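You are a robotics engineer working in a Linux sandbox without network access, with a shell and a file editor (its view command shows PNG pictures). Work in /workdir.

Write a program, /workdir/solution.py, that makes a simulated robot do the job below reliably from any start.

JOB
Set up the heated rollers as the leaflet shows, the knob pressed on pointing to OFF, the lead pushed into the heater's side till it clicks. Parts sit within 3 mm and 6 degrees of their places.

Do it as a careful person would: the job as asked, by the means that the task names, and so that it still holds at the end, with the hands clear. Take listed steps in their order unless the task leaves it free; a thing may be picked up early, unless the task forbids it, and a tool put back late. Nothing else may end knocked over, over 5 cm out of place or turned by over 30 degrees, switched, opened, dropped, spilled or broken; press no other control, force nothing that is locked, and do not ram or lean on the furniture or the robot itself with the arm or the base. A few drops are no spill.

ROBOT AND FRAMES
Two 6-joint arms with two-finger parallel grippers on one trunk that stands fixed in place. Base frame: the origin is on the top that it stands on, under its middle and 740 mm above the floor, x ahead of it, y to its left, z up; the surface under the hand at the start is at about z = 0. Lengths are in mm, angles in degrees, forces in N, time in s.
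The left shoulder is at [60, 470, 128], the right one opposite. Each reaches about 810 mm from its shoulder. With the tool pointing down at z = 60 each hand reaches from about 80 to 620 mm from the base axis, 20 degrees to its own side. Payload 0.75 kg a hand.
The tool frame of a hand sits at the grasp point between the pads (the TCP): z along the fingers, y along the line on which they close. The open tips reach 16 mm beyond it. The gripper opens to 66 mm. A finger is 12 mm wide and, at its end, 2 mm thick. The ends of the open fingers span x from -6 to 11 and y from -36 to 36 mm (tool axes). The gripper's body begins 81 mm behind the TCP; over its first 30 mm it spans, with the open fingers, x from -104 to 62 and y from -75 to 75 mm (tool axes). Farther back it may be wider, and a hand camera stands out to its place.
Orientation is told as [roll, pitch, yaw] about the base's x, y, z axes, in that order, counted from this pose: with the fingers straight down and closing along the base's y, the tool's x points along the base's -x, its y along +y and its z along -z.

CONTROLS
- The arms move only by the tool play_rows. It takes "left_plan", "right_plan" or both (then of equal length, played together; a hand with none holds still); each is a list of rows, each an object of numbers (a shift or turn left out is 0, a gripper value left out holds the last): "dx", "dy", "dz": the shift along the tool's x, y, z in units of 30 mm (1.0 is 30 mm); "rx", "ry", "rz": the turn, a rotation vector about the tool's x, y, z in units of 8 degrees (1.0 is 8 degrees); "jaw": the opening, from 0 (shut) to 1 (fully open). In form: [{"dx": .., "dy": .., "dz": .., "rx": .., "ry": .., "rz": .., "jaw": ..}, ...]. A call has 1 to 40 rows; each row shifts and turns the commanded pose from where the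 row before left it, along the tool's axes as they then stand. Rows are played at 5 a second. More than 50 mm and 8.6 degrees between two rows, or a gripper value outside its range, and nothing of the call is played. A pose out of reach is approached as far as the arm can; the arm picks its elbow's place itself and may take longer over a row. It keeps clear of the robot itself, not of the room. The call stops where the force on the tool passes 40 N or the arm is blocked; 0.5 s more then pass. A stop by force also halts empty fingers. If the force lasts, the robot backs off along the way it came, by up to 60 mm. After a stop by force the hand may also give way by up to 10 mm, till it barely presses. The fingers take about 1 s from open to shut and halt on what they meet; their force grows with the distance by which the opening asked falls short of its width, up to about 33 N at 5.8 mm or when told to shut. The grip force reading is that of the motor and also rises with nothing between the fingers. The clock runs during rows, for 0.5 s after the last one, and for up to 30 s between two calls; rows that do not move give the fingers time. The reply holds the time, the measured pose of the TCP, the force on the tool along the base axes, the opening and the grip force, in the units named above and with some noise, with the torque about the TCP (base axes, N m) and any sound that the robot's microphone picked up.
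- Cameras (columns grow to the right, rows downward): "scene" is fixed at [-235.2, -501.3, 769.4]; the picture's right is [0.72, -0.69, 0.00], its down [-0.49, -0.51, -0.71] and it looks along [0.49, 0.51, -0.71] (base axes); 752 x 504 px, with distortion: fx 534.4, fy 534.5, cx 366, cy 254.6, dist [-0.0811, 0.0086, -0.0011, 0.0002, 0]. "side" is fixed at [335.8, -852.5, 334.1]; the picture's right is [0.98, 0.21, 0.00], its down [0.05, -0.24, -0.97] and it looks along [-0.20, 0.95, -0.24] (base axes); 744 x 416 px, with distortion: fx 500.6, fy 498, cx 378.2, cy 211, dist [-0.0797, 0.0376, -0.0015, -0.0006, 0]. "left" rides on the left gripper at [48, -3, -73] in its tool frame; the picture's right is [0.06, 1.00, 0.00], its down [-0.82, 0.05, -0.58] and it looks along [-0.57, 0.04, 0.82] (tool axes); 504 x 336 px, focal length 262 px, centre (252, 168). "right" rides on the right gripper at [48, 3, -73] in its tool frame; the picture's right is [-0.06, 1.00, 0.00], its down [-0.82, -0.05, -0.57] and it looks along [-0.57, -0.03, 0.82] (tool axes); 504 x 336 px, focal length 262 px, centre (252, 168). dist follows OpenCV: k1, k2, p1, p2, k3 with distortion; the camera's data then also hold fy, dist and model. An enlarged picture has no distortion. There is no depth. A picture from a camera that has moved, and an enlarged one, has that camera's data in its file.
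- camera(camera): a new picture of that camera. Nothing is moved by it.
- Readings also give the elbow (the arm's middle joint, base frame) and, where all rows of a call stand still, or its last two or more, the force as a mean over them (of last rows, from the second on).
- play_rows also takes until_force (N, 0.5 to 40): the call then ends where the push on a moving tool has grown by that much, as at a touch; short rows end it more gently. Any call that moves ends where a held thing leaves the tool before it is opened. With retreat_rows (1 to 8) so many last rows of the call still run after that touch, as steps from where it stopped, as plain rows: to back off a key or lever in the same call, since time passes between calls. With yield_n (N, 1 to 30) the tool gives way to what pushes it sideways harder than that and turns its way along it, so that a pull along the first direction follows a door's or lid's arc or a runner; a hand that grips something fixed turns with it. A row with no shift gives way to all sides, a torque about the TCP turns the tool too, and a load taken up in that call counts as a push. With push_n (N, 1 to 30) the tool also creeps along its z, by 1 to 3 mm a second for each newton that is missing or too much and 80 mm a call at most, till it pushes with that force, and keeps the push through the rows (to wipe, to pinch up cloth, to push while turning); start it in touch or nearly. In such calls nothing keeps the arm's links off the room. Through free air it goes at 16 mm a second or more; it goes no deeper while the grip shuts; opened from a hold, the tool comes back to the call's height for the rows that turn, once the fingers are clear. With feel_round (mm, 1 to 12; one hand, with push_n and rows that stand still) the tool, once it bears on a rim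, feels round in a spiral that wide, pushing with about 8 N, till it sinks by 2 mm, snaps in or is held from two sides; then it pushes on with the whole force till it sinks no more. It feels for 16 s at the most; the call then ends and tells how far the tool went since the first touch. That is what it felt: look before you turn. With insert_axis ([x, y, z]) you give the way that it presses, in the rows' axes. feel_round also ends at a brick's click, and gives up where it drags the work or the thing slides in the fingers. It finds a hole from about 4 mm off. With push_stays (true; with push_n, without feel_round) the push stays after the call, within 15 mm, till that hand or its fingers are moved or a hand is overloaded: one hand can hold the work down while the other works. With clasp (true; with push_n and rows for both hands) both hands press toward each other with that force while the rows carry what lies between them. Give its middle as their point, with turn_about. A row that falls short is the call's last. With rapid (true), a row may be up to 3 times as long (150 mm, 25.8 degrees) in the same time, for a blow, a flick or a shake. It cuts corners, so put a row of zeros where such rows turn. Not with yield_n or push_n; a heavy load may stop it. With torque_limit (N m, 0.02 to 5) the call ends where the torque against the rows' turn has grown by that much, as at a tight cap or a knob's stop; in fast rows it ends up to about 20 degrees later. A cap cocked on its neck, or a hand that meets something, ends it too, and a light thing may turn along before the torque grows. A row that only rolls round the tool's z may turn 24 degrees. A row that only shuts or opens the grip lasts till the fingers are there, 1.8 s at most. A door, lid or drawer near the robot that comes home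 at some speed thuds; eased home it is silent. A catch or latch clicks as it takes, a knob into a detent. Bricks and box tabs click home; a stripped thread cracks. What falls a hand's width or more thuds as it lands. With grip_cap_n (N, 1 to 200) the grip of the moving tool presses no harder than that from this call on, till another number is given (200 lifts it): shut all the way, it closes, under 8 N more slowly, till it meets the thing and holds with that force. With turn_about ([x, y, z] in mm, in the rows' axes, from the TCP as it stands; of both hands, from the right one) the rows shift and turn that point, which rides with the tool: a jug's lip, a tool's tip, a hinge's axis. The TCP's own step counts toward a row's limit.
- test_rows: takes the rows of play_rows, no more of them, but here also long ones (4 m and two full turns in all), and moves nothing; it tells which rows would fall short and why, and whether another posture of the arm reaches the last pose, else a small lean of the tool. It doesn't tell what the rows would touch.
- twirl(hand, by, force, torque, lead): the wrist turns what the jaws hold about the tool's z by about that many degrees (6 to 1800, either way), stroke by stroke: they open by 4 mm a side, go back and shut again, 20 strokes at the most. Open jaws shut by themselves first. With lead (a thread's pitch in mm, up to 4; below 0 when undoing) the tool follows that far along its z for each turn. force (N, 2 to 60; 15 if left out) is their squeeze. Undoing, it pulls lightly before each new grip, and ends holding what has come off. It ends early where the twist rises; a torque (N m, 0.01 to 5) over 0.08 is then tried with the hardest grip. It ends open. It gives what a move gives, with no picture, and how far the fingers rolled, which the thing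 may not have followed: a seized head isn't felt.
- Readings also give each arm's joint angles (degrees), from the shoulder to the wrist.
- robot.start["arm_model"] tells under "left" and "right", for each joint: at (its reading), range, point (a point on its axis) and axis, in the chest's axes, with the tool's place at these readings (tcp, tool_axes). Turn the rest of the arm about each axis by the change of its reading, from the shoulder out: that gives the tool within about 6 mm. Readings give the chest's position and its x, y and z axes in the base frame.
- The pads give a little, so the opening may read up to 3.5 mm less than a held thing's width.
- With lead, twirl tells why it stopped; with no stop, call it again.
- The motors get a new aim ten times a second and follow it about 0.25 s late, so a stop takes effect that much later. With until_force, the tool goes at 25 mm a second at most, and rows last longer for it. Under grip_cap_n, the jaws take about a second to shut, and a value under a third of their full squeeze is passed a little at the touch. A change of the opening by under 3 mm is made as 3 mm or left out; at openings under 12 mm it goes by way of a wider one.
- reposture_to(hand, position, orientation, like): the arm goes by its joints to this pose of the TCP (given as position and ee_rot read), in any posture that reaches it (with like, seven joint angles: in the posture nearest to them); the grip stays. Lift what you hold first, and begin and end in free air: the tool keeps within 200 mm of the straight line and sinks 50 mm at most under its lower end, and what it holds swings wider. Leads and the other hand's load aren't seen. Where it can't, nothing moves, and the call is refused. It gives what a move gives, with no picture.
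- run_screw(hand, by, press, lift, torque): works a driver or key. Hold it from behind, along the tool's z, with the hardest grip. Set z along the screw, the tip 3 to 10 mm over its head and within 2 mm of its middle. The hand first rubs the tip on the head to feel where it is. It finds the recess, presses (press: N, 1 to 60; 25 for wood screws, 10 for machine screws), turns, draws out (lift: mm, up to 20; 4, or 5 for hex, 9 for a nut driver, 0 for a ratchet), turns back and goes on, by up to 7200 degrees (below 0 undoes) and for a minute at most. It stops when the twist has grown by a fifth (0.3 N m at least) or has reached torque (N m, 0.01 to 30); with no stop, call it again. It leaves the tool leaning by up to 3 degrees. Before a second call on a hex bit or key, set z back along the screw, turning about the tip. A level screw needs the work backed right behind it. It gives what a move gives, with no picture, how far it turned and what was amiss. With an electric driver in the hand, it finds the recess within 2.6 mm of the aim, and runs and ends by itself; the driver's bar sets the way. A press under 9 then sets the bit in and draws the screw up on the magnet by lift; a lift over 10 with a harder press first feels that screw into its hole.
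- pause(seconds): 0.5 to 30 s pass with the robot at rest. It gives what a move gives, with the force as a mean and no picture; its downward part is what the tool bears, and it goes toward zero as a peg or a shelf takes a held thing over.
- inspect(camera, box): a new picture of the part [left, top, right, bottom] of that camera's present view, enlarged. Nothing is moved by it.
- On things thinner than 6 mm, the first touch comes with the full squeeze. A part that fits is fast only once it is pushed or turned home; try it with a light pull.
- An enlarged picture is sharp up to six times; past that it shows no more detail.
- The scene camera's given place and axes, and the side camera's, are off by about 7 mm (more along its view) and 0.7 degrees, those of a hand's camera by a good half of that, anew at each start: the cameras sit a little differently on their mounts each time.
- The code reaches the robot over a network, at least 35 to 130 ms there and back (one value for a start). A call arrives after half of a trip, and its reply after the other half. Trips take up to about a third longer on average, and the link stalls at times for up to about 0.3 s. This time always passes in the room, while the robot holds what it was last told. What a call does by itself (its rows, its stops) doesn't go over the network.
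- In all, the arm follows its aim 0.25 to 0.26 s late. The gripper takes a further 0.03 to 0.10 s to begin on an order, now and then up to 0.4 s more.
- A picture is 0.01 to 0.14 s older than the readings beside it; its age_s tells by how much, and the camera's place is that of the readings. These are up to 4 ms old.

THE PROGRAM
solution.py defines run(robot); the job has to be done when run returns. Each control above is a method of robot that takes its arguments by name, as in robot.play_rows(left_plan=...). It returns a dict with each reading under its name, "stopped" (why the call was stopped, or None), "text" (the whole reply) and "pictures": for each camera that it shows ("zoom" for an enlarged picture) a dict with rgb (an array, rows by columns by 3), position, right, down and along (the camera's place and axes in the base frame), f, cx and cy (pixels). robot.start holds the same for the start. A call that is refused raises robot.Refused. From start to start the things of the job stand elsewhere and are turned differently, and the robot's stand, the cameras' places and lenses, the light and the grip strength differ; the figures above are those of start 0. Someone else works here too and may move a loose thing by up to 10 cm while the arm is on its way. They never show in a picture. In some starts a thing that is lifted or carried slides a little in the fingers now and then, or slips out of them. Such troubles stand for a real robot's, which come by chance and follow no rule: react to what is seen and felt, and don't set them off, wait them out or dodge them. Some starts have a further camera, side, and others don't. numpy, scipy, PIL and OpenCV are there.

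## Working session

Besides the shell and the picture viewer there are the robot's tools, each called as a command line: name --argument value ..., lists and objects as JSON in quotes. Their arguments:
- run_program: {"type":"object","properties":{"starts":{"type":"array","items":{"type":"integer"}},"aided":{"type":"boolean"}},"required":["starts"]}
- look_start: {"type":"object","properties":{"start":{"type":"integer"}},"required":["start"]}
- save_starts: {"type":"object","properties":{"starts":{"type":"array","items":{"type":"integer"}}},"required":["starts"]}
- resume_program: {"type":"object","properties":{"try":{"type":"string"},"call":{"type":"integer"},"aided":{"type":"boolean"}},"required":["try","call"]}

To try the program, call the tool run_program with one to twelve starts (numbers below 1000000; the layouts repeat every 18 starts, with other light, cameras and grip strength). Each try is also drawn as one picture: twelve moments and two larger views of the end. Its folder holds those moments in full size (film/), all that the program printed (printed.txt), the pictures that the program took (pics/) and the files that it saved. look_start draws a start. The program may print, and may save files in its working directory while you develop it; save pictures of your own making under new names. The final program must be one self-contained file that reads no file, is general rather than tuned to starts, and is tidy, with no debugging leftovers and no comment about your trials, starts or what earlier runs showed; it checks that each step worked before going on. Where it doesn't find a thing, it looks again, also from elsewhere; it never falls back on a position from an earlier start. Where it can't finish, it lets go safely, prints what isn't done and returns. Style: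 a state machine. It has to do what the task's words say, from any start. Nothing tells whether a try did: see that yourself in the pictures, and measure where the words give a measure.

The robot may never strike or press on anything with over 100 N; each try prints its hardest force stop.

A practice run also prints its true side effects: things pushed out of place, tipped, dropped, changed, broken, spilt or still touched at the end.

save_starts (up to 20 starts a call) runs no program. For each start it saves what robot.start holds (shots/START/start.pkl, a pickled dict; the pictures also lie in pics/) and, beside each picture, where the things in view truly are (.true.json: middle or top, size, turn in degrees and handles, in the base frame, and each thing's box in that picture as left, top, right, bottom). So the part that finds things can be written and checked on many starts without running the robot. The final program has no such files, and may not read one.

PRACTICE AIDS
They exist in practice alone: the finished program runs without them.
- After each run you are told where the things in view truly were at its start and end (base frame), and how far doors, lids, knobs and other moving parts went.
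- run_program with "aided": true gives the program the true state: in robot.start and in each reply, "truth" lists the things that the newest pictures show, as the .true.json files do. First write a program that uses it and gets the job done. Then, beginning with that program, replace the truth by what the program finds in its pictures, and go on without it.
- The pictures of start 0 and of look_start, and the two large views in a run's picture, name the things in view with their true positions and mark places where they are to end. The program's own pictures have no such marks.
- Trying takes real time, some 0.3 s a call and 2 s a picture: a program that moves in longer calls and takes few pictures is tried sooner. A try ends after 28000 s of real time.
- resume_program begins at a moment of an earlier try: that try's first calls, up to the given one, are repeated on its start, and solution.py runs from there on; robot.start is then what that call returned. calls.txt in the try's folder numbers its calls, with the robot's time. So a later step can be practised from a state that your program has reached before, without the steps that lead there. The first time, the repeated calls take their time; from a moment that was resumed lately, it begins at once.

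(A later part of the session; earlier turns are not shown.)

```bash
cd /workdir && cat src/f_plan.py src/g_table.py
```

```text
# ---------------------------------------------------------------- choosing arm and grip

YAWS = np.arange(0, 360, 15) * DEG
TILTS = np.array([0, 8, 15, 22, 28, 34, 40]) * DEG
PICK_PLAY, RELEASE_PLAY = 16, 7  # by how much the jaws are wider than the part
RELAY_COST = 9

# An upright prism with rounded corners; its side toward -x leans back by slope.
Obstacle = namedtuple("Obstacle", "frame half radius top slope", defaults=[0.0])
# grip is the tool's pose in the part's frame, goal the part's pose when it is let go.
Move = namedtuple("Move", "cost arm grip goal")


@dataclass(eq=False)
class Part:
    kind: Kind
    frame: np.ndarray
    seat: int = None
    held: np.ndarray = None  # its pose in the tool's frame while it is gripped
    fast: bool = False  # whether it has clicked home

    def obstacle(self):
        top = self.body()[:, 2].max()
        if self.kind is COVER:
            return Obstacle(self.frame, (COVER.radius,) * 2, 0, top - 20)
        return Obstacle(self.frame, (0, 0), self.kind.radius, top)

    def body(self, margin=0.0):
        """The corners of its convex hull, grown by the margin."""
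        points = np.concatenate([shape.points for shape in self.kind.model])
        outward = points - UP * self.kind.height / 2
        return apply(self.frame, points + margin * outward / abs(outward).max(0))


def hand_points(gap):
    """Points on the fingers, the gripper's body, its cameras and the wrist."""
    finger = [(3.5 + share * (6 + 0.36 * back), side * (gap / 2 + outer * (2 + 0.43 * back)), 16 - back)
              for back in (0, 9, 18, 27, 40, 55) for share in (-1, 0, 1) for side in (-1, 1) for outer in (0, 1)]
    rail = [(x, y, -79) for x in (-27, 27) for y in np.linspace(-75, 75, 7)]
    cameras = [(x, y, z) for x, z in ((45, -72), (65, -72), (65, -92), (-60, -92), (-86, -92), (-112, -92))
               for y in (-18, 0, 18)]
    return np.r_[finger, rail, cameras, lathe([(38, -130), (35, -200)], sides=8)]


def clearance(points, obstacles):
    """The least distance of each set of points from the obstacles."""
    least = np.inf
    for frame, half, radius, top, slope in obstacles:
        local = apply(inverse(standing(frame)), points)
        local[..., 0] -= slope * local[..., 2]
        beside = length(np.maximum(abs(local[..., :2]) - half, 0)) - radius
        least = np.minimum(least, np.maximum(beside, local[..., 2] - top).min(-1))
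    return least


def strain(joints):
    """A cost that grows toward the joints' limits and the stretched arm."""
    degrees = joints / DEG
    room = np.minimum(degrees - (-135, -80, 21, -110, 14, -168), (135, 66, 165, 110, 121, 168) - degrees)
    cost = ((np.maximum(22 - room, 0) / 11) ** 2).sum(-1) + abs(degrees[..., 5]) / 150 + abs(degrees[..., 3]) / 60
    return np.where(room.min(-1) > 0, cost, np.inf)


def pose_cost(arm, tools, gap, lifted, obstacles):
    """The cost of working at these tool poses and of coming down to them from a height."""
    cost = np.maximum(strain(arm.calibration.joints(tools)),
                      strain(arm.calibration.joints(at_height(tools, lifted))))
    usable = np.isfinite(cost)
    room = clearance(apply(tools[usable], hand_points(gap)), obstacles)
    cost[usable] += np.where(room > 0.5, (np.maximum(14 - room, 0) / 5) ** 2 + np.maximum(4 - room, 0) * 5, np.inf)
    return cost


def grips(kind):
    """Tool poses in a part's frame by yaw and tilt, and what each costs in itself."""
    tools = pose(UP * kind.grip_height) @ pointing(YAWS[:, None], TILTS) @ pose(-PAD)
    degrees = np.broadcast_to(TILTS / DEG, tools.shape[:2])
    if kind is LEAD:
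        return tools, np.where(YAWS[:, None] == 0, ((degrees - 34) / 10) ** 2, np.inf)
    return tools, (degrees / 20) ** 2 + np.maximum(degrees - 28, 0) / 3


def carry_height(kind, grip, ceiling):
    """The tool's height with the part above all things; the lead stays low, as it trails a cord."""
    return grip[..., 2, 3] + (BODY_TOP + 12 if kind is LEAD else ceiling + 13)


def best_move(arm, kind, start, goal, obstacles, ceiling):
    """The cheapest way for this arm to take a part from one pose to another in one grip."""
    tools, cost = grips(kind)
    lifted = carry_height(kind, tools, ceiling)
    pick = cost + pose_cost(arm, start @ tools, kind.width + PICK_PLAY, lifted, obstacles)
    place = pose_cost(arm, goal @ tools, kind.width + RELEASE_PLAY, lifted, obstacles)
    turned = YAWS - YAWS[:, None]
    same = abs(wrap(turned, kind.period or YAWS[1])) < 1e-6
    total = np.where(same[..., None], pick[:, None] + place, np.inf)
    first, second, tilt = np.unravel_index(np.argmin(total), total.shape)
    return Move(total.min(), arm, tools[first, tilt], goal @ turn(UP, turned[first, second]))


def best_relay(arms, kind, start, goal, obstacles, ceiling, places):
    """The first of two moves by way of a free place, with the cost of both."""
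    best = Move(np.inf, None, None, None)
    for place in places:
        for yaw in np.arange(0, kind.period or 0.01, np.pi / 3):
            stop = flat(*place, 0, yaw)
            first, second = (min((best_move(arm, kind, a, b, obstacles, ceiling) for arm in arms), key=cost_of)
                             for a, b in ((start, stop), (stop, goal)))
            best = min(best, first._replace(cost=first.cost + second.cost + RELAY_COST), key=cost_of)
    return best


def cost_of(move):
    return move.cost


# ---------------------------------------------------------------- what is on the table

class Table:
    """What is known of the heater and the parts, kept up to date from the hands' pictures."""

    def __init__(self, arms):
        self.arms = arms
        self.heater = np.eye(4)
        self.leaflet_ends = [-260, 380]  # the span behind the heater that the leaflet may take
        self.parts = []
        self.overviews = []

    def loose(self, kind):
        return [part for part in self.parts if part.kind is kind and part.seat is None]

    def open_seats(self, kind):
        taken = [part.seat for part in self.parts if part.kind is kind]
        return [seat for seat in range(len(SEATS[kind])) if seat not in taken]

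    def missing(self):
        return [kind for kind in KINDS if len(self.loose(kind)) < len(self.open_seats(kind))]

    def forget(self, part):
        self.parts = [other for other in self.parts if other is not part]

    def move_heater(self, frame):
        frame = standing(frame)
        for part in self.parts:
            if part.seat is not None:
                part.frame = frame @ inverse(self.heater) @ part.frame
        self.heater = frame

    # ---- room to move in

    def base(self):
        """The robot's base frame, from where its shoulders were found."""
        left, right = (arm.calibration.values[:2] for arm in self.arms)
        middle = (self.arms[0].shoulder + self.arms[1].shoulder) / 2
        return flat(*(left + right) / 2, 0, np.arctan2(*(right - left) * (1, -1))) @ flat(*-middle[:2])

    def fixtures(self):
        """The heater, the leaning leaflet behind it, the robot's mast and its arms' feet."""
        right, left = self.leaflet_ends
        return [Obstacle(self.heater, BODY_HALF, 0, BODY_TOP - 8),
                Obstacle(self.heater @ flat(*TRAY), (90, 90), 0, TRAY_TOP),
                Obstacle(self.heater @ flat(365, (left + right) / 2), (200, (left - right) / 2), 0, 275, 0.62),
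                Obstacle(self.base(), (0, 0), 48, 130),
                Obstacle(self.base() @ flat(-10, 0), (0, 0), 38, 900),
                *(Obstacle(flat(*arm.calibration.values[:2]), (0, 0), 80, 180) for arm in self.arms)]

    def obstacles(self, without):
        """All that the hand must keep off, but for one part and the posts that may take it."""
        posts = [Obstacle(self.heater @ flat(*place), (0, 0), POST_RADIUS[colour], POST_TOP)
                 for colour in POSTS for place in POSTS[colour]]
        return self.fixtures() + posts + [part.obstacle() for part in self.parts if part is not without]

    def ceiling(self):
        """The height of the tallest thing that is not in a hand."""
        return max([COVER.height] + [part.body()[:, 2].max() for part in self.parts if part.held is None])

    def free_places(self, part):
        """A few bare places on the table between the arms, the roomiest first."""
        grid = np.stack(np.meshgrid(np.arange(120, 400, 15), np.arange(-130, 131, 15), 0), -1).reshape(-1, 3)
        places = apply(self.base(), grid)
        room = clearance(places[:, None] - 99 * UP, self.obstacles(part)) - part.kind.radius
        patches = places[:, None] + lathe([(r, 0) for r in (7, 15, 24)], sides=40)
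        bare = np.zeros(len(places), bool)
        for view in self.overviews:
            pixels = view.project(patches)
            light = channels(view.sample(pixels))[..., LIGHT]
            bare |= (is_clear(view.hidden, pixels).all(1) & (np.ptp(light, axis=1) < 0.4)
                     & (length(places - view.frame[:3, 3]) < 500))
        reach = np.max([length(places - arm.calibration.values[:3]) for arm in self.arms], 0)
        merit = np.where(bare & (room > 15), np.minimum(room, 50) - np.maximum(reach - 560, 0) / 3, -np.inf)
        chosen = []
        while len(chosen) < 4 and np.isfinite(merit.max()):
            chosen.append(places[np.argmax(merit), :2])
            merit[length(places[:, :2] - chosen[-1]) < 50] = -np.inf
        return chosen

    # ---- learning from views

    def screens(self, view, target=None):
        """The bodies that may hide the target, a part or else the heater, in this view."""
        if target is None:
            return [part.body(1.2) for part in self.parts
                    if not (part.kind is COVER and part.held is not None or part.kind is KNOB and part.seat == 0)]
        bodies = [part.body(1.2) for part in self.parts if part.kind is not COVER
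                  and length((part.frame - view.frame)[:2, 3]) < length((target.frame - view.frame)[:2, 3])]
        if clearance(np.linspace(target.frame[:3, 3], view.frame[:3, 3], 60), self.fixtures()[:1]) < 0:
            bodies.append(apply(self.heater, BODY))
        return bodies

    def sight_heater(self, arm, view):
        """Corrects the arm's calibration and the view's pose, or the heater's if that has moved."""
        model, screens = HEATER if self.open_seats(COVER) else COVERED_HEATER, self.screens(view)
        found = fit(view, model, self.heater, leeway(4, 0.8), (8, 5, 3, 2, 2), view.frame, screens)
        if found.support > 0.6 and found.count > 30:
            arm.learn(arm.joints, view, found, self.heater)
            if found.support > 0.8 and found.seen > 0.25 and length((view.frame - self.heater)[:3, 3]) < 380:
                slid = fit(view, model, self.heater, leeway((0.5, 0.5, 0), (0, 0, 0.15)), (5, 3, 2), None, screens)
                if length(untwist(inverse(self.heater) @ slid.frame) * (1, 1, 0, 0, 0, 100)) > 1.2:
                    self.move_heater(slid.frame)
        elif found.support < 0.4 and found.seen > 0.3:
            moved = find_heater(view, screens)
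            if moved:
                self.move_heater(moved.frame)

    def sight_parts(self, view):
        """Follows the loose parts nearby and drops those that are gone; returns those it saw."""
        confirmed = []
        for part in [part for part in self.parts if part.seat is None]:
            if length((part.frame - view.frame)[:3, 3]) < 400:
                screens = self.screens(view, part)
                found = fit(view, part.kind.model, part.frame, ON_TABLE, (10, 6, 3, 2, 2), None, screens)
                if found.support > 0.52 and found.seen > (0.25 if part.kind is COVER else 0.5):
                    part.frame = standing(found.frame, part.frame[2, 3])
                    confirmed.append(part)
                elif found.support < 0.3 and found.seen > 0.8:
                    self.forget(part)
        self.discover([view])
        return confirmed

    def discover(self, views):
        """Adds the missing parts that these views show, the best seen ones first."""
        sightings = []
        for view in views:
            for kind in self.missing():
                for place in spots(view, kind):
                    if self.may_hold(kind, place):
                        found = fit_standing(view, kind, place)
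                        if is_convincing(kind, found):
                            sightings.append((found.support ** 3 * found.count, Part(kind, standing(found.frame))))
        for _, part in sorted(sightings, key=lambda sighting: -sighting[0]):
            if part.kind in self.missing() and self.may_hold(part.kind, part.frame[:2, 3]):
                self.parts.append(part)
                self.narrow_leaflet(part)

    def may_hold(self, kind, place):
        """Whether a place is in front of the robot, off the heater and off known parts of the kind."""
        x, y, _ = apply(inverse(self.base()), [(*place, 0)])[0]
        taken = self.fixtures()[:1] + [part.obstacle() for part in self.parts if part.kind is kind]
        return -60 < x < 660 and abs(y) < 560 and clearance(np.array([(*place, -99)]), taken) > 8

    def narrow_leaflet(self, part):
        """The leaflet cannot be where a part stands."""
        x, y, _ = (inverse(self.heater) @ part.frame)[:3, 3]
        if x + part.kind.radius > 175 and abs(y) > 150:
            end = np.sign(y) * (abs(y) - part.kind.radius - 20)
            self.leaflet_ends[int(y > 0)] = min(end, self.leaflet_ends[int(y > 0)], key=abs)
```

```bash
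cd /workdir && cat src/h_job.py
```

```text
# ---------------------------------------------------------------- the job

# Postures as swing, radius, height, yaw and tilt; see Arm.posture.
PARKED = (5, 240, 260, 0, 0)
SURVEY = [(15, 220, 300, 0, -15), (25, 360, 300, 45, -15), (45, 290, 300, 45, -15), (65, 290, 300, 90, -15),
          (85, 220, 300, 0, -15), (55, 360, 300, -45, -15), (60, 400, 260, 0, 10)]
MAX_STEPS, MAX_SETBACKS, TRIES_PER_GRIP = 300, 16, 4


class Job:
    """The state machine. Each state is a method that returns the next one, or None at the end.

    survey -> choose -> approach -> grip -> carry -> align -> enter -> lower or press -> release
    -> check -> choose ... -> finish. A part that no single grip can take to its seat goes by
    way of set_down. A part that is not where it was leads to search, a Setback to recover.
    """

    def __init__(self, robot):
        self.robot = robot
        self.arms = [Arm(robot, "left"), Arm(robot, "right")]
        self.arm = self.arms[1]
        self.table = Table(self.arms)
        self.part = self.move = self.origin = None  # the part at hand, its move and its last stand
        self.seat = None  # the number of the seat that it goes to; None for a place on the table
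        self.steps = self.setbacks = self.tries = 0

    def run(self):
        state = self.survey
        while state and self.steps < MAX_STEPS + 20:
            self.steps += 1
            try:
                state = state()
            except (Setback, self.robot.Refused) as setback:
                print(f"Setback: {setback}")
                self.setbacks += 1
                state = self.recover
        undone = [kind.name for kind in KINDS for _ in self.table.open_seats(kind)]
        print("Not done: " + ", ".join(undone) if undone else "All parts are in their places.")

    # ---- helpers

    @property
    def giving_up(self):
        return self.steps > MAX_STEPS or self.setbacks > MAX_SETBACKS

    @property
    def goal(self):
        return self.table.heater @ self.move.goal

    @property
    def depth(self):
        return length(ENTRY[self.part.kind])

    @property
    def way_out(self):
        return UP if self.seat is None else self.goal[:3, :3] @ ENTRY[self.part.kind] / self.depth

    def at(self, distance, aside=(0, 0, 0)):
        """The tool's pose with the held part that far out of its goal."""
        return shifted(self.goal, distance * self.way_out + aside) @ inverse(self.part.held)

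    def aside(self, radius, angle):
        """A shift across the way into the goal."""
        return rot(self.way_out * angle) @ self.table.heater[:3, 0] * radius

    def offset(self):
        """How far the held part is out of its goal, and how far beside the way into it."""
        offset = (self.arm.tool @ self.part.held - self.goal)[:3, 3]
        return offset @ self.way_out, length(np.cross(offset, self.way_out))

    def distance(self):
        return self.offset()[0]

    def go(self, target):
        """Takes the empty hand to a pose, over the top of everything."""
        self.arm.travel(target, self.table.ceiling() + 35)

    def use(self, arm):
        if arm is not self.arm:
            self.go(self.arm.posture(*PARKED))
            self.arm = arm

    def lookouts(self):
        """Poses from which the arm in use sees the table; they change with every setback."""
        swing, yaw = (0, 7, -7)[self.setbacks % 3], (0, 25, -25, -50)[self.setbacks % 4]
        return [self.arm.posture(*np.add(posture, (swing, 0, 0, yaw, 0))) for posture in SURVEY]

    def heater_lookouts(self):
        """Three differently turned poses from which the camera looks at the tray."""
        calibration, table = self.arm.calibration, self.table
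        tray = apply(table.heater, [(*TRAY, TRAY_TOP)])[0]
        heading = np.arctan2(*(tray - calibration.values[:3])[1::-1])
        tilts = np.arange(0, 50, 5) * DEG
        for roll, distance in ((-65, 170), (65, 170), (0, 140)):
            tools = pose(tray) @ pointing(heading, tilts) @ turn(UP, roll * DEG) @ pose((25, 0, -distance))
            tools = at_height(tools, np.maximum(tools[:, 2, 3], table.ceiling() + 60))
            cost = strain(calibration.joints(tools)) + 3 * tilts
            cost[clearance(apply(tools, hand_points(OPEN)), table.fixtures()[:3]) < 35] = np.inf
            if np.isfinite(cost.min()):
                yield tools[np.argmin(cost)]

    def vantage(self, over):
        """A pose near this one from which the camera sees much of the heater past the held part."""
        arm, table, best = self.arm, self.table, (-np.inf, over)
        for ahead in range(-120, 61, 20):
            tool = shifted(over, ahead * np.cross(over[:3, 1], UP))
            joints = arm.calibration.joints(tool)
            if clearance(apply(tool, hand_points(arm.gap)), table.fixtures()) > 10:
                view = arm.view(self.robot.start["pictures"][arm.name], joints)
                self.part.frame = tool @ self.part.held
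                count = len(outline(view, HEATER, table.heater, view.mask(table.screens(view)))[0])
                merit = min(count, 300) - abs(ahead) - 20 * strain(joints)
                best = max(best, (merit, tool), key=lambda option: option[0])
        return best[1]

    def look(self):
        """Takes a picture with the empty hand; returns the loose parts that it confirms."""
        view = self.arm.view()
        self.table.sight_heater(self.arm, view)
        return self.table.sight_parts(view)

    def look_at_held(self):
        """Measures the part in the fingers, and the heater beyond it."""
        arm, part = self.arm, self.part
        if not self.is_holding():
            raise Setback(f"the {part.kind.name} is not in the fingers")
        view, tool = arm.view(), arm.tool
        found = fit_held(view, part.kind, tool, part.held)
        if found.support > 0.4:
            part.held = inverse(tool) @ found.frame
        part.frame = tool @ part.held
        self.table.sight_heater(arm, view)

    def is_holding(self):
        return self.part and self.part.held is not None and self.arm.gap > self.part.kind.width - 8

    def best_way(self, part, seat):
        """The cheapest move of a part to a seat, or to a place from where it can get there."""
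        table = self.table
        goal = table.heater @ SEATS[part.kind][seat]
        obstacles = [obstacle for obstacle in table.obstacles(part)
                     if obstacle.top != POST_TOP or length((obstacle.frame - goal)[:2, 3]) > 1]
        way = part.kind, part.frame, goal, obstacles, table.ceiling()
        move = min((best_move(arm, *way) for arm in self.arms), key=cost_of)
        if move.cost > RELAY_COST:
            move = min(move, best_relay(self.arms, *way, table.free_places(part)), key=cost_of)
        return move

    # ---- states

    def survey(self):
        """Each arm looks over the table and is calibrated on the heater."""
        def sight_heater(picture, joints):
            view = arm.view(picture, joints)
            found = find_heater(view)
            if found:
                arm.learn(joints, view, found, self.table.heater)

        def visit(tool):
            self.go(tool)
            return arm.picture(), arm.joints

        for arm in self.arms:
            arm.anchor()
        for arm in [arm for arm in self.arms if not arm.calibration.sightings]:
            self.use(arm)
            shots = [visit(tool) for tool in self.lookouts()]
            arm.adjust_camera([picture for picture, _ in shots])
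            for shot in shots[::-1]:
                sight_heater(*shot)
            if not arm.calibration.sightings:
                raise Setback(f"the {arm.name} camera did not find the heater")
            for tool in self.heater_lookouts():
                shots.append(visit(tool))
                sight_heater(*shots[-1])
            self.table.overviews += [arm.view(*shot) for shot in shots]
        self.table.discover(self.table.overviews)
        return self.search

    def search(self):
        """Looks over the table again for any parts whose places are not known."""
        for arm in sorted(self.arms, key=lambda arm: arm is not self.arm):
            if self.table.missing() and not self.giving_up:
                self.use(arm)
                for tool in self.lookouts()[::-1]:
                    if self.table.missing():
                        self.go(tool)
                        self.look()
        return self.choose

    def choose(self):
        """Picks the next part in the leaflet's order, with its seat, arm and grip."""
        table = self.table
        kind = next((kind for kind in KINDS if table.open_seats(kind)), None)
        if kind is None or self.giving_up:
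            return self.finish
        parts, seats = table.loose(kind), table.open_seats(kind)
        if not parts:
            raise Setback(f"no {kind.name} was found")
        moves = {(part, seat): self.best_way(part, seat) for part in parts for seat in seats}
        order = min(permutations(seats, len(parts)),
                    key=lambda order: sum(min(moves[pair].cost, 99) for pair in zip(parts, order)))
        pairs = [pair for pair in zip(parts, order) if np.isfinite(moves[pair].cost)]
        if not pairs:
            raise Setback(f"no grip reaches the {kind.name}")
        self.part, seat = min(pairs, key=lambda pair: (pair[0] is not self.part, -moves[pair].arm.side * pair[1]))
        move = moves[self.part, seat]
        self.move = move._replace(goal=inverse(table.heater) @ move.goal)
        self.seat = seat if move.goal[2, 3] > 1 else None
        return self.approach

    def approach(self):
        """Comes up to the part along the fingers, measuring it from afar and from close by."""
        self.use(self.move.arm)
        arm, part, planned = self.arm, self.part, self.part.frame
        grasp = planned @ self.move.grip
        near = part.kind.height - part.kind.grip_height + 28
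        far = max((self.table.ceiling() + 35 - grasp[2, 3]) / -grasp[2, 2], near + 50)
        self.go(grasp @ pose(-far * UP))
        arm.anchor()
        for back in (far, near):
            if back == near:
                arm.move(part.frame @ self.move.grip @ pose(-near * UP))
            if part not in self.look():
                self.table.forget(part)
                self.look()
                return self.search
            if not part.kind.period:
                part.frame = pose(part.frame[:3, 3], planned[:3, :3])
            if length(untwist(inverse(planned) @ part.frame) * (1, 1, 1, 0, 0, 50)) > 10:
                return self.choose
        return self.grip

    def grip(self):
        """Closes the fingers on the part and lifts it."""
        arm, part = self.arm, self.part
        grasp = part.frame @ self.move.grip
        arm.jaws(part.kind.width + PICK_PLAY)
        arm.move(grasp @ pose(-6 * UP), 10)
        arm.settle(grasp, PAD, 1.6)
        tool = arm.tool
        arm.jaws(part.kind.width + 3)
        arm.jaws(0)
        if abs(arm.gap + 1.5 - part.kind.width) > 4.5:
            raise Setback(f"the fingers closed to {arm.gap} mm at the {part.kind.name}")
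        part.held = squeezed(part.kind, inverse(tool) @ part.frame)
        self.origin, self.tries = part.frame, 0
        if self.seat is not None and self.offset()[1] < 10:
            return self.withdraw
        arm.move(shifted(grasp, 12 * UP), 5)
        self.look_at_held()
        return self.carry

    def carry(self):
        """Brings the part over its goal, or the lead in front of it, and looks at both."""
        arm, kind = self.arm, self.part.kind
        height = carry_height(kind, inverse(self.part.held), self.table.ceiling())
        over = at_height(self.at(0), height)
        if self.seat is None:
            arm.travel(over, height)
            return self.set_down
        if kind is LEAD:
            over = self.at(50)
        arm.travel(over if kind in (COVER, LEAD) else self.vantage(over), height)
        self.look_at_held()
        if kind is not LEAD:
            arm.travel(at_height(self.at(0), height), height)
        return self.align

    def set_down(self):
        """Stands the part on the table, for the other hand or another grip."""
        self.arm.move(self.at(14))
        self.look_at_held()
        self.arm.move(self.at(4), 4)
        self.arm.move(self.at(-1.5), 2, free=False)
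        return self.release

    def align(self):
        """Lines the part up just outside its seat; on later tries a little to one side."""
        arm = self.arm
        arm.move(self.at(self.depth + 16), 10)
        self.look_at_held()
        aside = self.aside(1.5 * (self.tries > 1), 2.4 * self.setbacks)
        arm.move(self.at(self.depth + 7, aside), 3)
        arm.settle(self.at(self.depth + 3.5, aside), self.part.held[:3, 3], 0.9 + 2 * abs(self.way_out))
        arm.clicked = False
        if self.part.kind is not LEAD:
            return self.enter
        arm.move(self.at(self.depth - 5, aside), 2.5, free=False)
        return self.press

    def enter(self):
        """Feeds the part into its seat, circling it under a light push while it bears on the rim."""
        kind = self.part.kind
        push, bite = 4.5 if kind in (KNOB, COVER) else 10, 3 if kind is KNOB else 6.4
        for step in range(16):
            aside = self.aside((1.5 + step / 4) * (step > 1), (step + 0.5) * np.pi / 2)
            distance = max(min(self.distance(), self.depth) - push - step / 8, -2.5)
            self.arm.move(self.at(distance, aside), 2.2, free=False)
            if self.distance() < self.depth - bite:
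                return self.press if kind is KNOB else self.lower
        raise Setback(f"the {kind.name} does not enter its place")

    def lower(self):
        """Lowers the cup, a roller or the cover till it stands in its seat."""
        for beyond in (1.5, 5):
            self.arm.move(self.at(-beyond), 6, free=False)
            self.look_at_held()
            if self.distance() < 2.5:
                return self.release
        raise Setback(f"the {self.part.kind.name} does not go down into its place")

    def press(self):
        """Pushes the knob or the lead harder and harder till it clicks home."""
        arm = self.arm
        for force in range(5, 36, 5):
            arm.follow(arm.line(arm.tool, self.at(max(self.distance() - 3, -1)), 1), False, -force * self.way_out)
            if self.distance() > self.depth - 2.5:
                if force >= 15:
                    break
            elif arm.clicked:
                self.part.fast = True
                return self.release
        raise Setback(f"the {self.part.kind.name} does not click home")

    def withdraw(self):
        """Draws the part out of its seat by light pulls; one that does not come is left there."""
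        arm, stalls = self.arm, 0
        while self.offset()[1] < 10 and (before := self.distance()) < self.depth + 6:
            arm.move(shifted(arm.tool, 8 * self.way_out), 4, free=False)
            stalls += self.distance() - before < 1.5
            if stalls > 2:
                return self.release
        arm.anchor()
        if self.tries >= TRIES_PER_GRIP or self.giving_up:
            self.seat, self.move = None, self.move._replace(goal=inverse(self.table.heater) @ self.origin)
        return self.carry

    def release(self):
        """Lets go and draws the fingers back along themselves."""
        arm, part = self.arm, self.part
        part.frame = arm.tool @ part.held
        arm.follow([arm.joints], False)
        arm.jaws(part.kind.width + RELEASE_PLAY)
        part.held = None
        arm.move(arm.tool @ pose(-75 * UP), 12)
        arm.jaws(OPEN)
        return self.check

    def check(self):
        """Measures the part where it was left, unless it has clicked home."""
        part, table, view = self.part, self.table, self.arm.view()
        table.sight_heater(self.arm, view)
        if not (self.seat is None or part.fast or is_seated(view, part.kind, self.goal, table.screens(view, part))):
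            raise Setback(f"the {part.kind.name} is not seen in its place")
        part.frame, part.seat = self.goal, self.seat
        return self.choose

    def recover(self):
        """Backs off, and goes on with the part if it is still held, or else looks for it."""
        arm, part = self.arm, self.part
        arm.follow([arm.joints], False)
        if self.is_holding():
            self.tries += 1
            return self.withdraw
        if part and part.held is not None:
            part.held = None
            self.table.forget(part)
        if arm.gap < OPEN - 3:
            arm.jaws(part.kind.width + PICK_PLAY)
            arm.move(arm.tool @ pose(-75 * UP), 12)
            arm.jaws(OPEN)
        arm.anchor()
        if self.giving_up:
            return self.finish
        if not all(arm.calibration.sightings for arm in self.arms):
            return self.survey
        self.look()
        return self.search

    def finish(self):
        """Takes the hand clear."""
        self.go(self.arm.posture(*PARKED))


def run(robot):
    Job(robot).run()
```

```bash
cd /workdir && cat src/c_view.py src/e_find.py
```

```text
# ---------------------------------------------------------------- measuring in pictures

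# support: the share of the visible outline that was found; seen: the visible share of it.
Fit = namedtuple("Fit", "frame information support seen count")


def channels(rgb):
    """Colour measures, scaled so that a step of 0.25 in any of them is a clear edge."""
    r, g, b = np.moveaxis(rgb, -1, 0)
    total = r + g + b + 30
    light, mauve = np.log(total), ((r + b) / 2 - g) / total
    return np.stack([4 * (r - g) / total, 5 * (b - g) / total, 4 * (g - r) / total,
                     4 * ((r + g) / 2 - b) / total, 12 * mauve - 0.3 * light,
                     25 * mauve - light, -light, 1.5 * np.log(rgb.min(-1) + 10)], -1)


class View:
    """A picture with its camera's pose and a mask of the pixels that are known to be hidden."""

    def __init__(self, picture, frame, balance):
        self.image = cv2.GaussianBlur(picture["rgb"].astype(np.float32), (0, 0), 0.6) * balance
        self.focal = picture["f"]
        self.centre = np.array([picture["cx"], picture["cy"]]) - 0.5
        self.frame = frame
        self.hidden = np.ones(self.image.shape[:2], np.uint8)
        self.hidden[3:-3, 3:-3] = 0

    def project(self, points):
        local = apply(inverse(self.frame), points)
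        return local[..., :2] / np.maximum(local[..., 2:], 8) * self.focal + self.centre

    def sample(self, pixels):
        return cv2.remap(self.image, pixels.astype(np.float32), None, cv2.INTER_LINEAR,
                         borderMode=cv2.BORDER_REPLICATE)

    def mask(self, bodies):
        """The hidden pixels if these convex bodies stand in the way as well."""
        hidden = self.hidden.copy()
        for points in bodies:
            paint(hidden, self.project(points))
        return hidden


def paint(mask, pixels):
    cv2.fillConvexPoly(mask, cv2.convexHull(np.round(pixels).astype(np.int32)), 1)


def is_clear(mask, pixels):
    index = np.clip(np.round(pixels).astype(int), 0, np.array(mask.shape[::-1]) - 1)
    return mask[index[..., 1], index[..., 0]] == 0


def outline(view, model, frame, hidden):
    """Points on the model's visible edges, their outward normals in the picture, their channels,
    and the share of the edges that nothing but the model itself hides."""
    corners = [view.project(apply(frame, shape.points)) for shape in model]
    alike = {channel: np.zeros_like(hidden) for channel in {shape.channel for shape in model}}
    for shape, pixels in zip(model, corners):
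        paint(alike[shape.channel], pixels)
    nearer, rows = np.zeros_like(hidden), []
    for shape, pixels in zip(model, corners):
        if shape.channel is not None:
            ring = cv2.convexHull(pixels.astype(np.float32), returnPoints=False).ravel()
            ring = np.r_[ring, ring[0]]
            sides = np.diff(pixels[ring], axis=0)
            along = np.r_[0, np.cumsum(length(sides))]
            count = int(np.clip(along[-1] / 3, 20, 400))
            place = np.interp((np.arange(count) + 0.5) / count * along[-1], along, np.arange(len(ring)))
            side = np.minimum(place.astype(int), len(sides) - 1)
            first, last = shape.points[ring[side]], shape.points[ring[side + 1]]
            points = first + (place - side)[:, None] * (last - first)
            normals = sides[side, ::-1] * (1, -1) / (length(sides[side])[:, None] + 1e-9)
            on_edge = view.project(apply(frame, points))
            free = is_clear(nearer, on_edge) & is_clear(alike[shape.channel], on_edge + 2 * normals)
            rows.append(np.c_[points, normals, np.full(count, shape.channel)][free])
        paint(nearer, pixels)
    rows = np.concatenate(rows)
    free = is_clear(hidden, view.project(apply(frame, rows[:, :3])))
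    return rows[free, :3], rows[free, 3:5], rows[free, 5].astype(int), free.sum() / max(len(free), 1)


def find_edges(view, pixels, normals, channel, reach):
    """The strongest fall of each channel along each normal, and whether it is a clear edge."""
    half = 4
    offsets = np.arange(-2 * reach - half, 2 * reach + half + 1) / 2
    colours = view.sample(pixels[:, None] + offsets[:, None] * normals[:, None])
    row = np.arange(len(pixels))
    level = channels(colours)[row, :, channel]
    fall = (level[:, :-2 * half] - level[:, 2 * half:]
            + level[:, 2:2 - 2 * half] - level[:, 2 * half - 2:-2]) / 2
    best = np.argmax(fall * (1 - 0.4 * (offsets[half:-half] / reach) ** 2), 1)
    across = colours[row[:, None], best[:, None] + np.arange(2 * half + 1)]
    across = across - across[:, -1:]
    inside = (across * across[:, :1]).sum(-1) / ((across[:, :1] ** 2).sum(-1) + 1e-6)
    shift = offsets[best] + (np.clip(inside, 0, 1).sum(1) - 0.5) / 2
    return pixels + shift[:, None] * normals, fall[row, best] > 0.2


def fit(view, model, frame, spread, reaches=(6, 4, 2, 2), pivot=None, screens=()):
    """Moves a model onto its edges in the view, by about spread along and about pivot's axes.

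    A seventh value lets the whole outline swell or shrink a little, as gloss and shade make it.
    """
    pivot = frame if pivot is None else pivot
    rest, hidden = inverse(pivot) @ frame, view.mask(screens)
    change, prior = np.zeros(7), np.r_[spread, 0.3] ** -2.0
    nudges = np.r_[np.zeros((1, 6)), np.eye(6) * 1e-4]
    for reach in reaches:
        now = pivot @ twist(change[:6]) @ rest
        points, normals, channel, seen = outline(view, model, now, hidden)
        if len(points) < 8:
            return Fit(frame, np.zeros((6, 6)), 0.0, 0.0, 0)
        edges, clear = find_edges(view, view.project(apply(now, points)), normals, channel, reach)
        clear &= is_clear(hidden, edges)
        for _ in range(4):
            trials = view.project(apply(pivot @ twist(change[:6] + nudges) @ rest, points))
            miss = ((trials - edges) * normals).sum(-1)
            slope, miss = np.r_[(miss[1:] - miss[0]) / 1e-4, np.ones((1, len(points)))], miss[0] + change[6]
            weighted = slope * clear / (1 + (miss / (0.4 * reach)) ** 2) ** 2
            information = weighted @ slope.T
            change -= np.linalg.solve(information + np.diag(prior), weighted @ miss + change * prior)
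    found = clear & (abs(miss) < 1)
    swell = information[6, :6]
    return Fit(pivot @ twist(change[:6]) @ rest,
               information[:6, :6] - np.outer(swell, swell) / (information[6, 6] + prior[6]),
               found.mean(), seen, int(found.sum()))


def support_of(found):
    return found.support


# ---------------------------------------------------------------- finding things in a view

ON_TABLE = leeway((10, 10, 0.5), (0.3, 0.3, 20))
# Ways in which a part may have slid between the pads, along and about the tool's axes.
SLIDES = np.array([(x, 0, z, 0, pitch * DEG, 0) for x in (-4, 0, 4) for z in (-3, 2, 7) for pitch in (-12, 0, 12)])


def ground(view, height, step, extent=480):
    """The view as seen from above on a level plane: its points, channels and visible cells."""
    ticks = np.arange(-extent, extent, step)
    points = np.stack(np.meshgrid(ticks + view.frame[0, 3], ticks + view.frame[1, 3], height), -1)[:, :, 0]
    pixels = view.project(points)
    return points, channels(view.sample(pixels)), is_clear(view.hidden, pixels)


def has_colour(levels, colour):
    pink, purple, teal, yellow = np.moveaxis(levels[..., :4], -1, 0)
    if colour == PINK:
        return (pink > 0.35) & (pink > purple) & (purple > 0)
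    if colour == PURPLE:
        return (purple > 0.45) & (purple > pink) & (pink > 0)
    if colour == TEAL:
        return (teal > 0.3) & (abs(purple) < 0.4)
    return (yellow > 0.6) & (pink < 0.65)


def ring_mean(image, inner, outer):
    """The mean of the image over a ring round each cell; the radii are in cells."""
    ticks = np.arange(-int(outer), int(outer) + 1)
    radius = np.hypot(*np.meshgrid(ticks, ticks))
    kernel = ((radius >= inner) & (radius <= outer)).astype(np.float32)
    return cv2.filter2D(image.astype(np.float32), -1, kernel / kernel.sum())


def find_heater(view, screens=()):
    """The heater's pose as fitted in a view whose own pose is only roughly known, or None."""
    step, half = 4, 24
    points, levels, clear = ground(view, TRAY_TOP, step)
    discs = np.dstack([ring_mean(has_colour(levels, colour) & clear, 0, DISC_RADIUS[colour] / step)
                       for colour in POSTS])
    guesses = []
    for yaw in np.arange(0, 360, 6) * DEG:
        pattern = np.zeros((2 * half + 1, 2 * half + 1, 3), np.float32)
        for colour, places in POSTS.items():
            cells = np.round(np.subtract(places, TRAY) @ rot(UP * yaw)[:2, :2].T / step).astype(int) + half
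            pattern[cells[:, 1], cells[:, 0], colour] = 1
        _, score, _, (column, row) = cv2.minMaxLoc(cv2.matchTemplate(discs, pattern, cv2.TM_CCORR))
        guesses.append((score, flat(*points[row + half, column + half, :2], 0, yaw) @ inverse(flat(*TRAY))))
    guesses.sort(key=lambda guess: -guess[0])
    for score, frame in guesses[:3]:
        if score > 2:
            found = fit(view, HEATER, frame, leeway(30, 6), (8, 6, 4, 3, 2, 2), view.frame, screens)
            if found.support > 0.65 and found.count > 160:
                return found
    return None


def spots(view, kind, floor=0.0):
    """Places where a part of this kind may stand, the likeliest first."""
    step = 2
    height, disc, inner, outer = kind.spot
    points, levels, clear = ground(view, floor + height, step, 400)

    def within(image):
        return ring_mean(image, 0, disc / step)

    def around(image):
        return ring_mean(image, inner / step, outer / step)

    if kind is LEAD:
        grey = (abs(levels[..., :4]).max(-1) < 0.2) & clear
        score = (within(levels[..., DARK]) - around(levels[..., DARK])) * (within(grey) > 0.9)
    elif kind is CUP:
        score = (within(levels[..., DARK]) - around(levels[..., DARK])) * (around(has_colour(levels, YELLOW)) > 0.6)
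    elif kind.colour == MAUVE:
        mauve = np.clip(np.minimum(levels[..., PINK], levels[..., PURPLE]), 0, 0.2) * clear
        mauve *= levels[..., :2].max(-1) < 0.65
        score = 5 * (within(mauve) - around(mauve))
    else:
        coloured = has_colour(levels, kind.colour) & clear
        score = (around(coloured) - within(coloured)) * (around(coloured) > 0.6)
    peaks = (score > 0.25) & (score == cv2.dilate(score, np.ones((15, 15))))
    return points[peaks][np.argsort(-score[peaks])[:5], :2]


def fit_standing(view, kind, place, floor=0.0):
    """The best fit of an upright part near a place, whichever way it is turned."""
    yaws = np.arange(0, kind.period or 0.01, (8 if kind is COVER else 20) * DEG)
    rough = [fit(view, kind.model, flat(*place, floor, yaw), ON_TABLE, (8 if kind is COVER else 5, 3, 2)) for yaw in yaws]
    best = max(rough, key=support_of).frame
    return fit(view, kind.model, flat(*best[:2, 3], floor, yaw_of(best)), ON_TABLE, (3, 2, 2))


def fit_held(view, kind, tool, held):
    """The fit of a gripped part: where it was in the fingers, unless it has clearly slid."""
    pad, rest = tool @ pose(PAD), pose(-PAD) @ held
    still = fit(view, kind.model, pad @ rest, leeway(0.35, 0.2), (4, 2, 2), pad)
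    if still.support > 0.8:
        return still
    slid = max((fit(view, kind.model, pad @ slide @ rest, leeway((2, 0.5, 2), (1, 4, 1)), (8, 5, 3, 2, 2), pad)
                for slide in twist(SLIDES)), key=support_of)
    return slid if slid.support > still.support + 0.2 else still


def squeezed(kind, held):
    """A part's pose in the tool's frame once the pads have centred it and turned it to lie flat."""
    across = held[1, :3] * ((0, 1, 0) if kind is LEAD else (1, 1, 0))
    turned = pose(PAD, rot(np.cross(held[:3, :3] @ across / length(across), LEFT))) @ pose(-PAD) @ held
    return shifted(turned, -turned[1, 3] * LEFT)


def is_seated(view, kind, goal, screens):
    """Whether the cover, or another part's uppermost shape, is seen where its seat puts it."""
    model = kind.model if kind is COVER else kind.model[:1]
    found = fit(view, model, goal, leeway((3, 3, 0.3), (0, 0, 5)), (8, 5, 3, 2, 2), None, screens)
    miss = inverse(goal) @ found.frame
    return found.support > 0.45 and length(miss[:3, 3]) < 3.2 and (kind is not KNOB or abs(yaw_of(miss)) < 5.5 * DEG)


def is_convincing(kind, found):
    if kind is COVER:
        return found.support > 0.55 and found.seen > 0.25 and found.count > 50
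    return found.support > 0.72 and found.seen > 0.6 and found.count > 20
```

```bash
cd /workdir && cat dev.py dev2.py res.py lg.sh sh.py fp.py build.sh; ls runs | tail -30
```

```text
# ================================================================ development logging
import pickle as _pickle, traceback as _tb
_LOG = []
class _Proxy:
    def __init__(s, r): s._r = r; s.start = r.start; s.Refused = r.Refused; s.n = 0; s.truth = r.start.get('truth'); s.time = 0
    def __getattr__(s, name):
        def call(**k):
            try: rep = getattr(s._r, name)(**k)
            except s._r.Refused as e:
                _LOG.append(dict(k='refused', name=name, args=k, text=str(e))); raise
            if s.time > 1300: raise RuntimeError("dev time guard")
            s.n += 1; s.truth = rep.get('truth', s.truth); s.time = rep.get('time', s.time)
            _LOG.append(dict(k='call', n=s.n, name=name, args=k, reply=rep)); return rep
        return call
_follow = Arm.follow
def _f(s, path, free=True, *a, **k):
    q0, b0 = s.joints.copy(), s.bias.copy()
    try: return _follow(s, path, free, *a, **k)
    finally: _LOG.append(dict(k='follow', n=s.robot.n, arm=s.name, q0=q0, path=np.array(path), q=s.joints.copy(), way=s.way.copy(), bias=b0, aim=backward(s.aim), free=free, tool=s.tool, want=s.calibration.tool(path[-1])))
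Arm.follow = _f
def _wrap(fn):
    def run(robot):
        robot = _Proxy(robot)
        try: fn(robot)
        except Exception: print(_tb.format_exc()[-900:])
        finally: _pickle.dump((robot.start, _LOG), open('log.pkl', 'wb'))
    return run
_TXT=[]; _J=[None]
def _f1(x): return '['+' '.join('%.1f'%v for v in np.ravel(x))+']'
def _tw(T): return _f1(untwist(T)/np.r_[1,1,1,DEG,DEG,DEG])
def _say(*a):
    r=_J[0].robot; _TXT.append('%d %.0f '%(r.n,r.time)+' '.join(map(str,a))); open('log.txt','a').write(_TXT[-1]+'\n')
_TN={'large roller':'large heated roller','medium roller':'medium heated roller','small roller':'small heated roller','pin cup':'pin cup','knob':'heat knob','cover':'clear cover','lead':'lead connector'}
def _truth(j,kind,frame):
    T=j.robot.truth
    if not T: return ''
    H=[t for t in j.robot.start['truth'] if t['name']=='roller heater'][0]; H=np.array(H['centre'])*[1,1,0]
    c=apply(frame,[(6*(kind is LEAD),0,kind.height/2)])[0]; T=[t for t in T if t['name']==_TN[kind.name]]
    if not T: return 'T?'
    t=min(T,key=lambda t:length(t['centre']-H-c))
    return 'T-me %s tilt %s yaw %.0f'%(_f1(t['centre']-H-c),t.get('tilt'),wrap(t.get('yaw',0)*DEG+np.pi/2-yaw_of(frame),kind.period or .001)/DEG)
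_fit=fit
def fit(view,model,frame,spread,reaches=(6,4,2,2),pivot=None,screens=()):
    import sys
    f=_fit(view,model,frame,spread,reaches,pivot,screens); who=sys._getframe(1).f_code.co_name; j=_J[0]
    if who not in('<listcomp>','fit_standing','adjust_camera','<genexpr>') and j:
        kind=next((k for k in KINDS if k.model is model),None)
        _LOG.append(dict(k='fit',n=j.robot.n,who=who,kind=kind and kind.name,cam=view.frame.copy(),frame=frame,out=tuple(f),spread=spread,reaches=reaches,pivot=pivot,screens=[np.float32(s[::3]) for s in screens],tool=j.arm.tool,gap=j.arm.gap,balance=j.arm.balance,arm=j.arm.name,mount=j.arm.mount))
        if kind is None:
            t=j.arm.tool; _say('   ',who,'sup %.2f n %d'%(f.support,f.count),'at tool',_tw(inverse(pose(t[:3,3]))@f.frame@inverse(frame)@pose(t[:3,3])))
        elif who!='sight_parts' or (j.part and frame is j.part.frame): _say('   ',who,kind.name,'sup %.2f seen %.2f'%(f.support,f.seen),_tw(inverse(pose(frame[:3,3]))@f.frame@inverse(frame)@pose(frame[:3,3])),_truth(j,kind,f.frame))
    return f
def _state(name):
    fn=getattr(Job,name)
    def g(s):
        _J[0]=s; _say(name.upper())
        _LOG.append(dict(k='state',n=s.robot.n,name=name,snap=_snap(s)))
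        try: r=fn(s)
        except Exception as e: _say('   SETBACK',repr(e)); raise
        if name=='survey': _say('found',len(s.table.parts),'missing',[k.name for k in s.table.missing()])
        if name=='choose' and s.move: _say('  ',s.part.kind.name,_f1(s.part.frame[:3,3]),'seat',s.seat,s.move.arm.name,'cost %.1f tilt %.0f'%(s.move.cost,180-lean_of(s.move.grip)/DEG),'q',_f1(s.move.arm.calibration.joints(s.goal@s.move.grip)/DEG))
        if name=='check': _say('   RESULT',s.part.kind.name,s.part.seat,_truth(s,s.part.kind,s.goal))
        return r
    setattr(Job,name,g)
def _snap(s):
    import copy
    return copy.deepcopy(dict(heater=s.table.heater,parts=[(KINDS.index(p.kind),p.frame,p.seat) for p in s.table.parts],arm=s.arms.index(s.arm),arms=[dict(aim=a.aim,way=a.way,bias=a.bias,mount=a.mount,balance=a.balance) for a in s.arms],cal=[(a.calibration.values,a.calibration.sightings) for a in s.arms]))
for _n in 'survey search choose approach grip carry set_down align enter lower withdraw press release check recover finish inspect'.split():
    if hasattr(Job,_n): _state(_n)
_follow2=Arm.follow
def _f2(s,path,free=True,*a,**k):
    try: return _follow2(s,path,free,*a,**k)
    finally:
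        j=_J[0]; r=[e for e in _LOG[-4:] if e['k']=='call'][-1]['reply']
        if j.part and j.part.held is not None:
            P=s.tool@j.part.held; W=s.calibration.tool(path[-1])@j.part.held
            _say('      mv' if free else '      push','to goal',_f1(P[:3,3]-j.goal[:3,3]),'lag',_f1(P[:3,3]-W[:3,3]),*([] if free else ['rot',_f1(untwist(P@inverse(W))[3:]/DEG),'F',_f1(r[s.name+'_wrist_force']),_f1(a[0]) if a else '']))
Arm.follow=_f2
_play=Arm.play
def _p(s,rows,**k):
    try: return _play(s,rows,**k)
    finally:
        r=_LOG[-1].get('reply',{})
        extra=[l for l in r.get('text','').split('\n') if not l.startswith(('stops so','time','left_','right_','chest','left joints','right joints'))]
        if extra or r.get('stopped'): _say('      HEARD',extra,r.get('stopped'))
        if rows[0].get('jaw')==0: _say('      gap',s.gap,r.get(s.name+'_finger_force'))
Arm.play=_p
_fh=fit_held
def fit_held(view,kind,tool,held):
    f=_fh(view,kind,tool,held); d=untwist(inverse(tool@held)@f.frame)
    if length(f.frame[:3,3]-[e for e in _LOG[-3:] if e['k']=='fit'][-1]['out'][0][:3,3])>1e-6: _say('    SLID sup %.2f'%f.support,_tw(inverse(tool@held)@f.frame),_truth(_J[0],kind,f.frame))
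    return f
_mh=Table.move_heater
def _m(s,frame): _mh(s,frame); _say('    HEATER MOVED',_tw(s.heater))
Table.move_heater=_m
_fg=Table.forget
def _g(s,part): _fg(s,part); _say('    FORGET',part.kind.name,_f1(part.frame[:3,3]))
Table.forget=_g
_nl=Table.narrow_leaflet
def _nn(s,part): _nl(s,part); _say('    FOUND',part.kind.name,_f1(part.frame[:3,3]))
Table.narrow_leaflet=_nn
run=_wrap(run)
import sys,pickle,base64,zlib,subprocess,numpy as np
# res.py "RUN:CALL,RUN:CALL" extra.py...  -> solution.py that resumes at a choose state (picked by matching joint readings)
S=[]
for rc in sys.argv[1].split(','):
    run,n=rc.split(':'); st,L=pickle.load(open(f'runs/{run}/log.pkl','rb'))
    snap=[e for e in L if e['k']=='state' and e['n']==int(n) and e['name']=='choose'][0]['snap']
    last=[e for e in L if e['k']=='call' and e['n']<=int(n) and 'time' in e['reply']][-1]['reply']
    st=dict(st); st['pictures']={h:dict(st['pictures'][h],rgb=np.zeros((336,504,3),np.uint8)) for h in('left','right')}
    S.append((st,snap,np.r_[last['left_position'],last['right_position']],int(n)))
blob=base64.b64encode(zlib.compress(pickle.dumps(S))).decode()
open('/tmp/res_part.py','w').write('''
import base64,zlib
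_S=_pickle.loads(zlib.decompress(base64.b64decode("%s")))
def _resumed(robot):
    r=robot.pause(seconds=.5)
    st,snap,_,n=min(_S,key=lambda s:length(s[2]-np.r_[r['left_position'],r['right_position']]))
    robot.start=st; robot.n=n+1; j=Job(robot); _J[0]=j
    j.table.heater=snap['heater']; j.table.parts=[Part(KINDS[k],f,s) for k,f,s in snap['parts']]; j.arm=j.arms[snap['arm']]
    for a,d,c in zip(j.arms,snap['arms'],snap['cal']):
        a.__dict__.update(d); a.calibration.values,a.calibration.sightings=c; a.read(r)
    if '_experiment' in globals(): return _experiment(j)
    j.survey=lambda: j.choose
    j.run()
run=_wrap(_resumed)
'''%blob)
subprocess.run(['./build.sh','dev.py','dev2.py',*sys.argv[2:],'/tmp/res_part.py'])
#!/bin/bash
# lg.sh RUN KIND [from] [count]: compact log from the first choice of that kind
n=$(grep -n "^[0-9]* [0-9]*    $2 \[" runs/$1/log.txt | head -1 | cut -d: -f1)
tail -n +${n:-1} runs/$1/log.txt | grep -v "sup 0.00 n 0" | sed -E 's/^([0-9]+) [0-9]+/\1/; s/  */ /g; s/-0\.0/0/g; s/0\.0/0/g; s/ to goal//; s/ at tool//' | tail -n +${3:-1} | head -${4:-60} | cut -c1-130
from dv import *
# sh.py RUN n1,n2.. [who] -> v/a.png : overlays of logged fits
st,L=load(sys.argv[1]); ns=[int(x) for x in sys.argv[2].split(',')]; who=sys.argv[3] if len(sys.argv)>3 else 'sight_heater'
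ims={}
for e,v in fits(L,who=who):
    if e['n'] in ns and e['n'] not in ims:
        model=kind_of(e['kind']).model if e['kind'] else e.get('model',HEATER)
        ims[e['n']]=draw(v,[(model,e['out'][0],e['screens'])],2)
save('v/a.png',list(ims.values()),2)
from dv import *
st,L=load(sys.argv[1]); a,b=int(sys.argv[2]),int(sys.argv[3]); R={e['n']:e['reply'] for e in L if e['k']=='call'}
np.set_printoptions(precision=1)
for e in L:
    if e['k']=='follow' and a<=e['n']<=b:
        p,w=apply(e['tool'],[PAD])[0],apply(e['want'],[PAD])[0]
        print(e['n'],'pad',p,'lag',p-w,'low %.1f'%min(apply(e['tool'],f)[:,2].min() for f in fingers(38)),'F',R[e['n']][e['arm']+'_wrist_force'],'way',e['way'][:3].astype(int),'bias',np.round(e['bias'][:3]/DEG,2).tolist())
#!/bin/bash
# build.sh [dev]: src/*.py -> solution.py (lib.py is always the plain build)
cd /workdir; cat src/[a-z]_*.py > lib.py
if [ -n "$1" ]; then cat lib.py "$@" > solution.py; else cp lib.py solution.py; fi
009_start3
009_start5
009_start8
010_start10
010_start4
010_start5
011_start4
012_start4
013_start4
014_start0
014_start1
014_start12
014_start13
014_start2
014_start3
014_start6
014_start7
014_start9
015_start18
015_start22
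015_start23
015_start26
015_start28
015_start29
015_start32
015_start33
015_start34
015_start35
fake2
fake4
```

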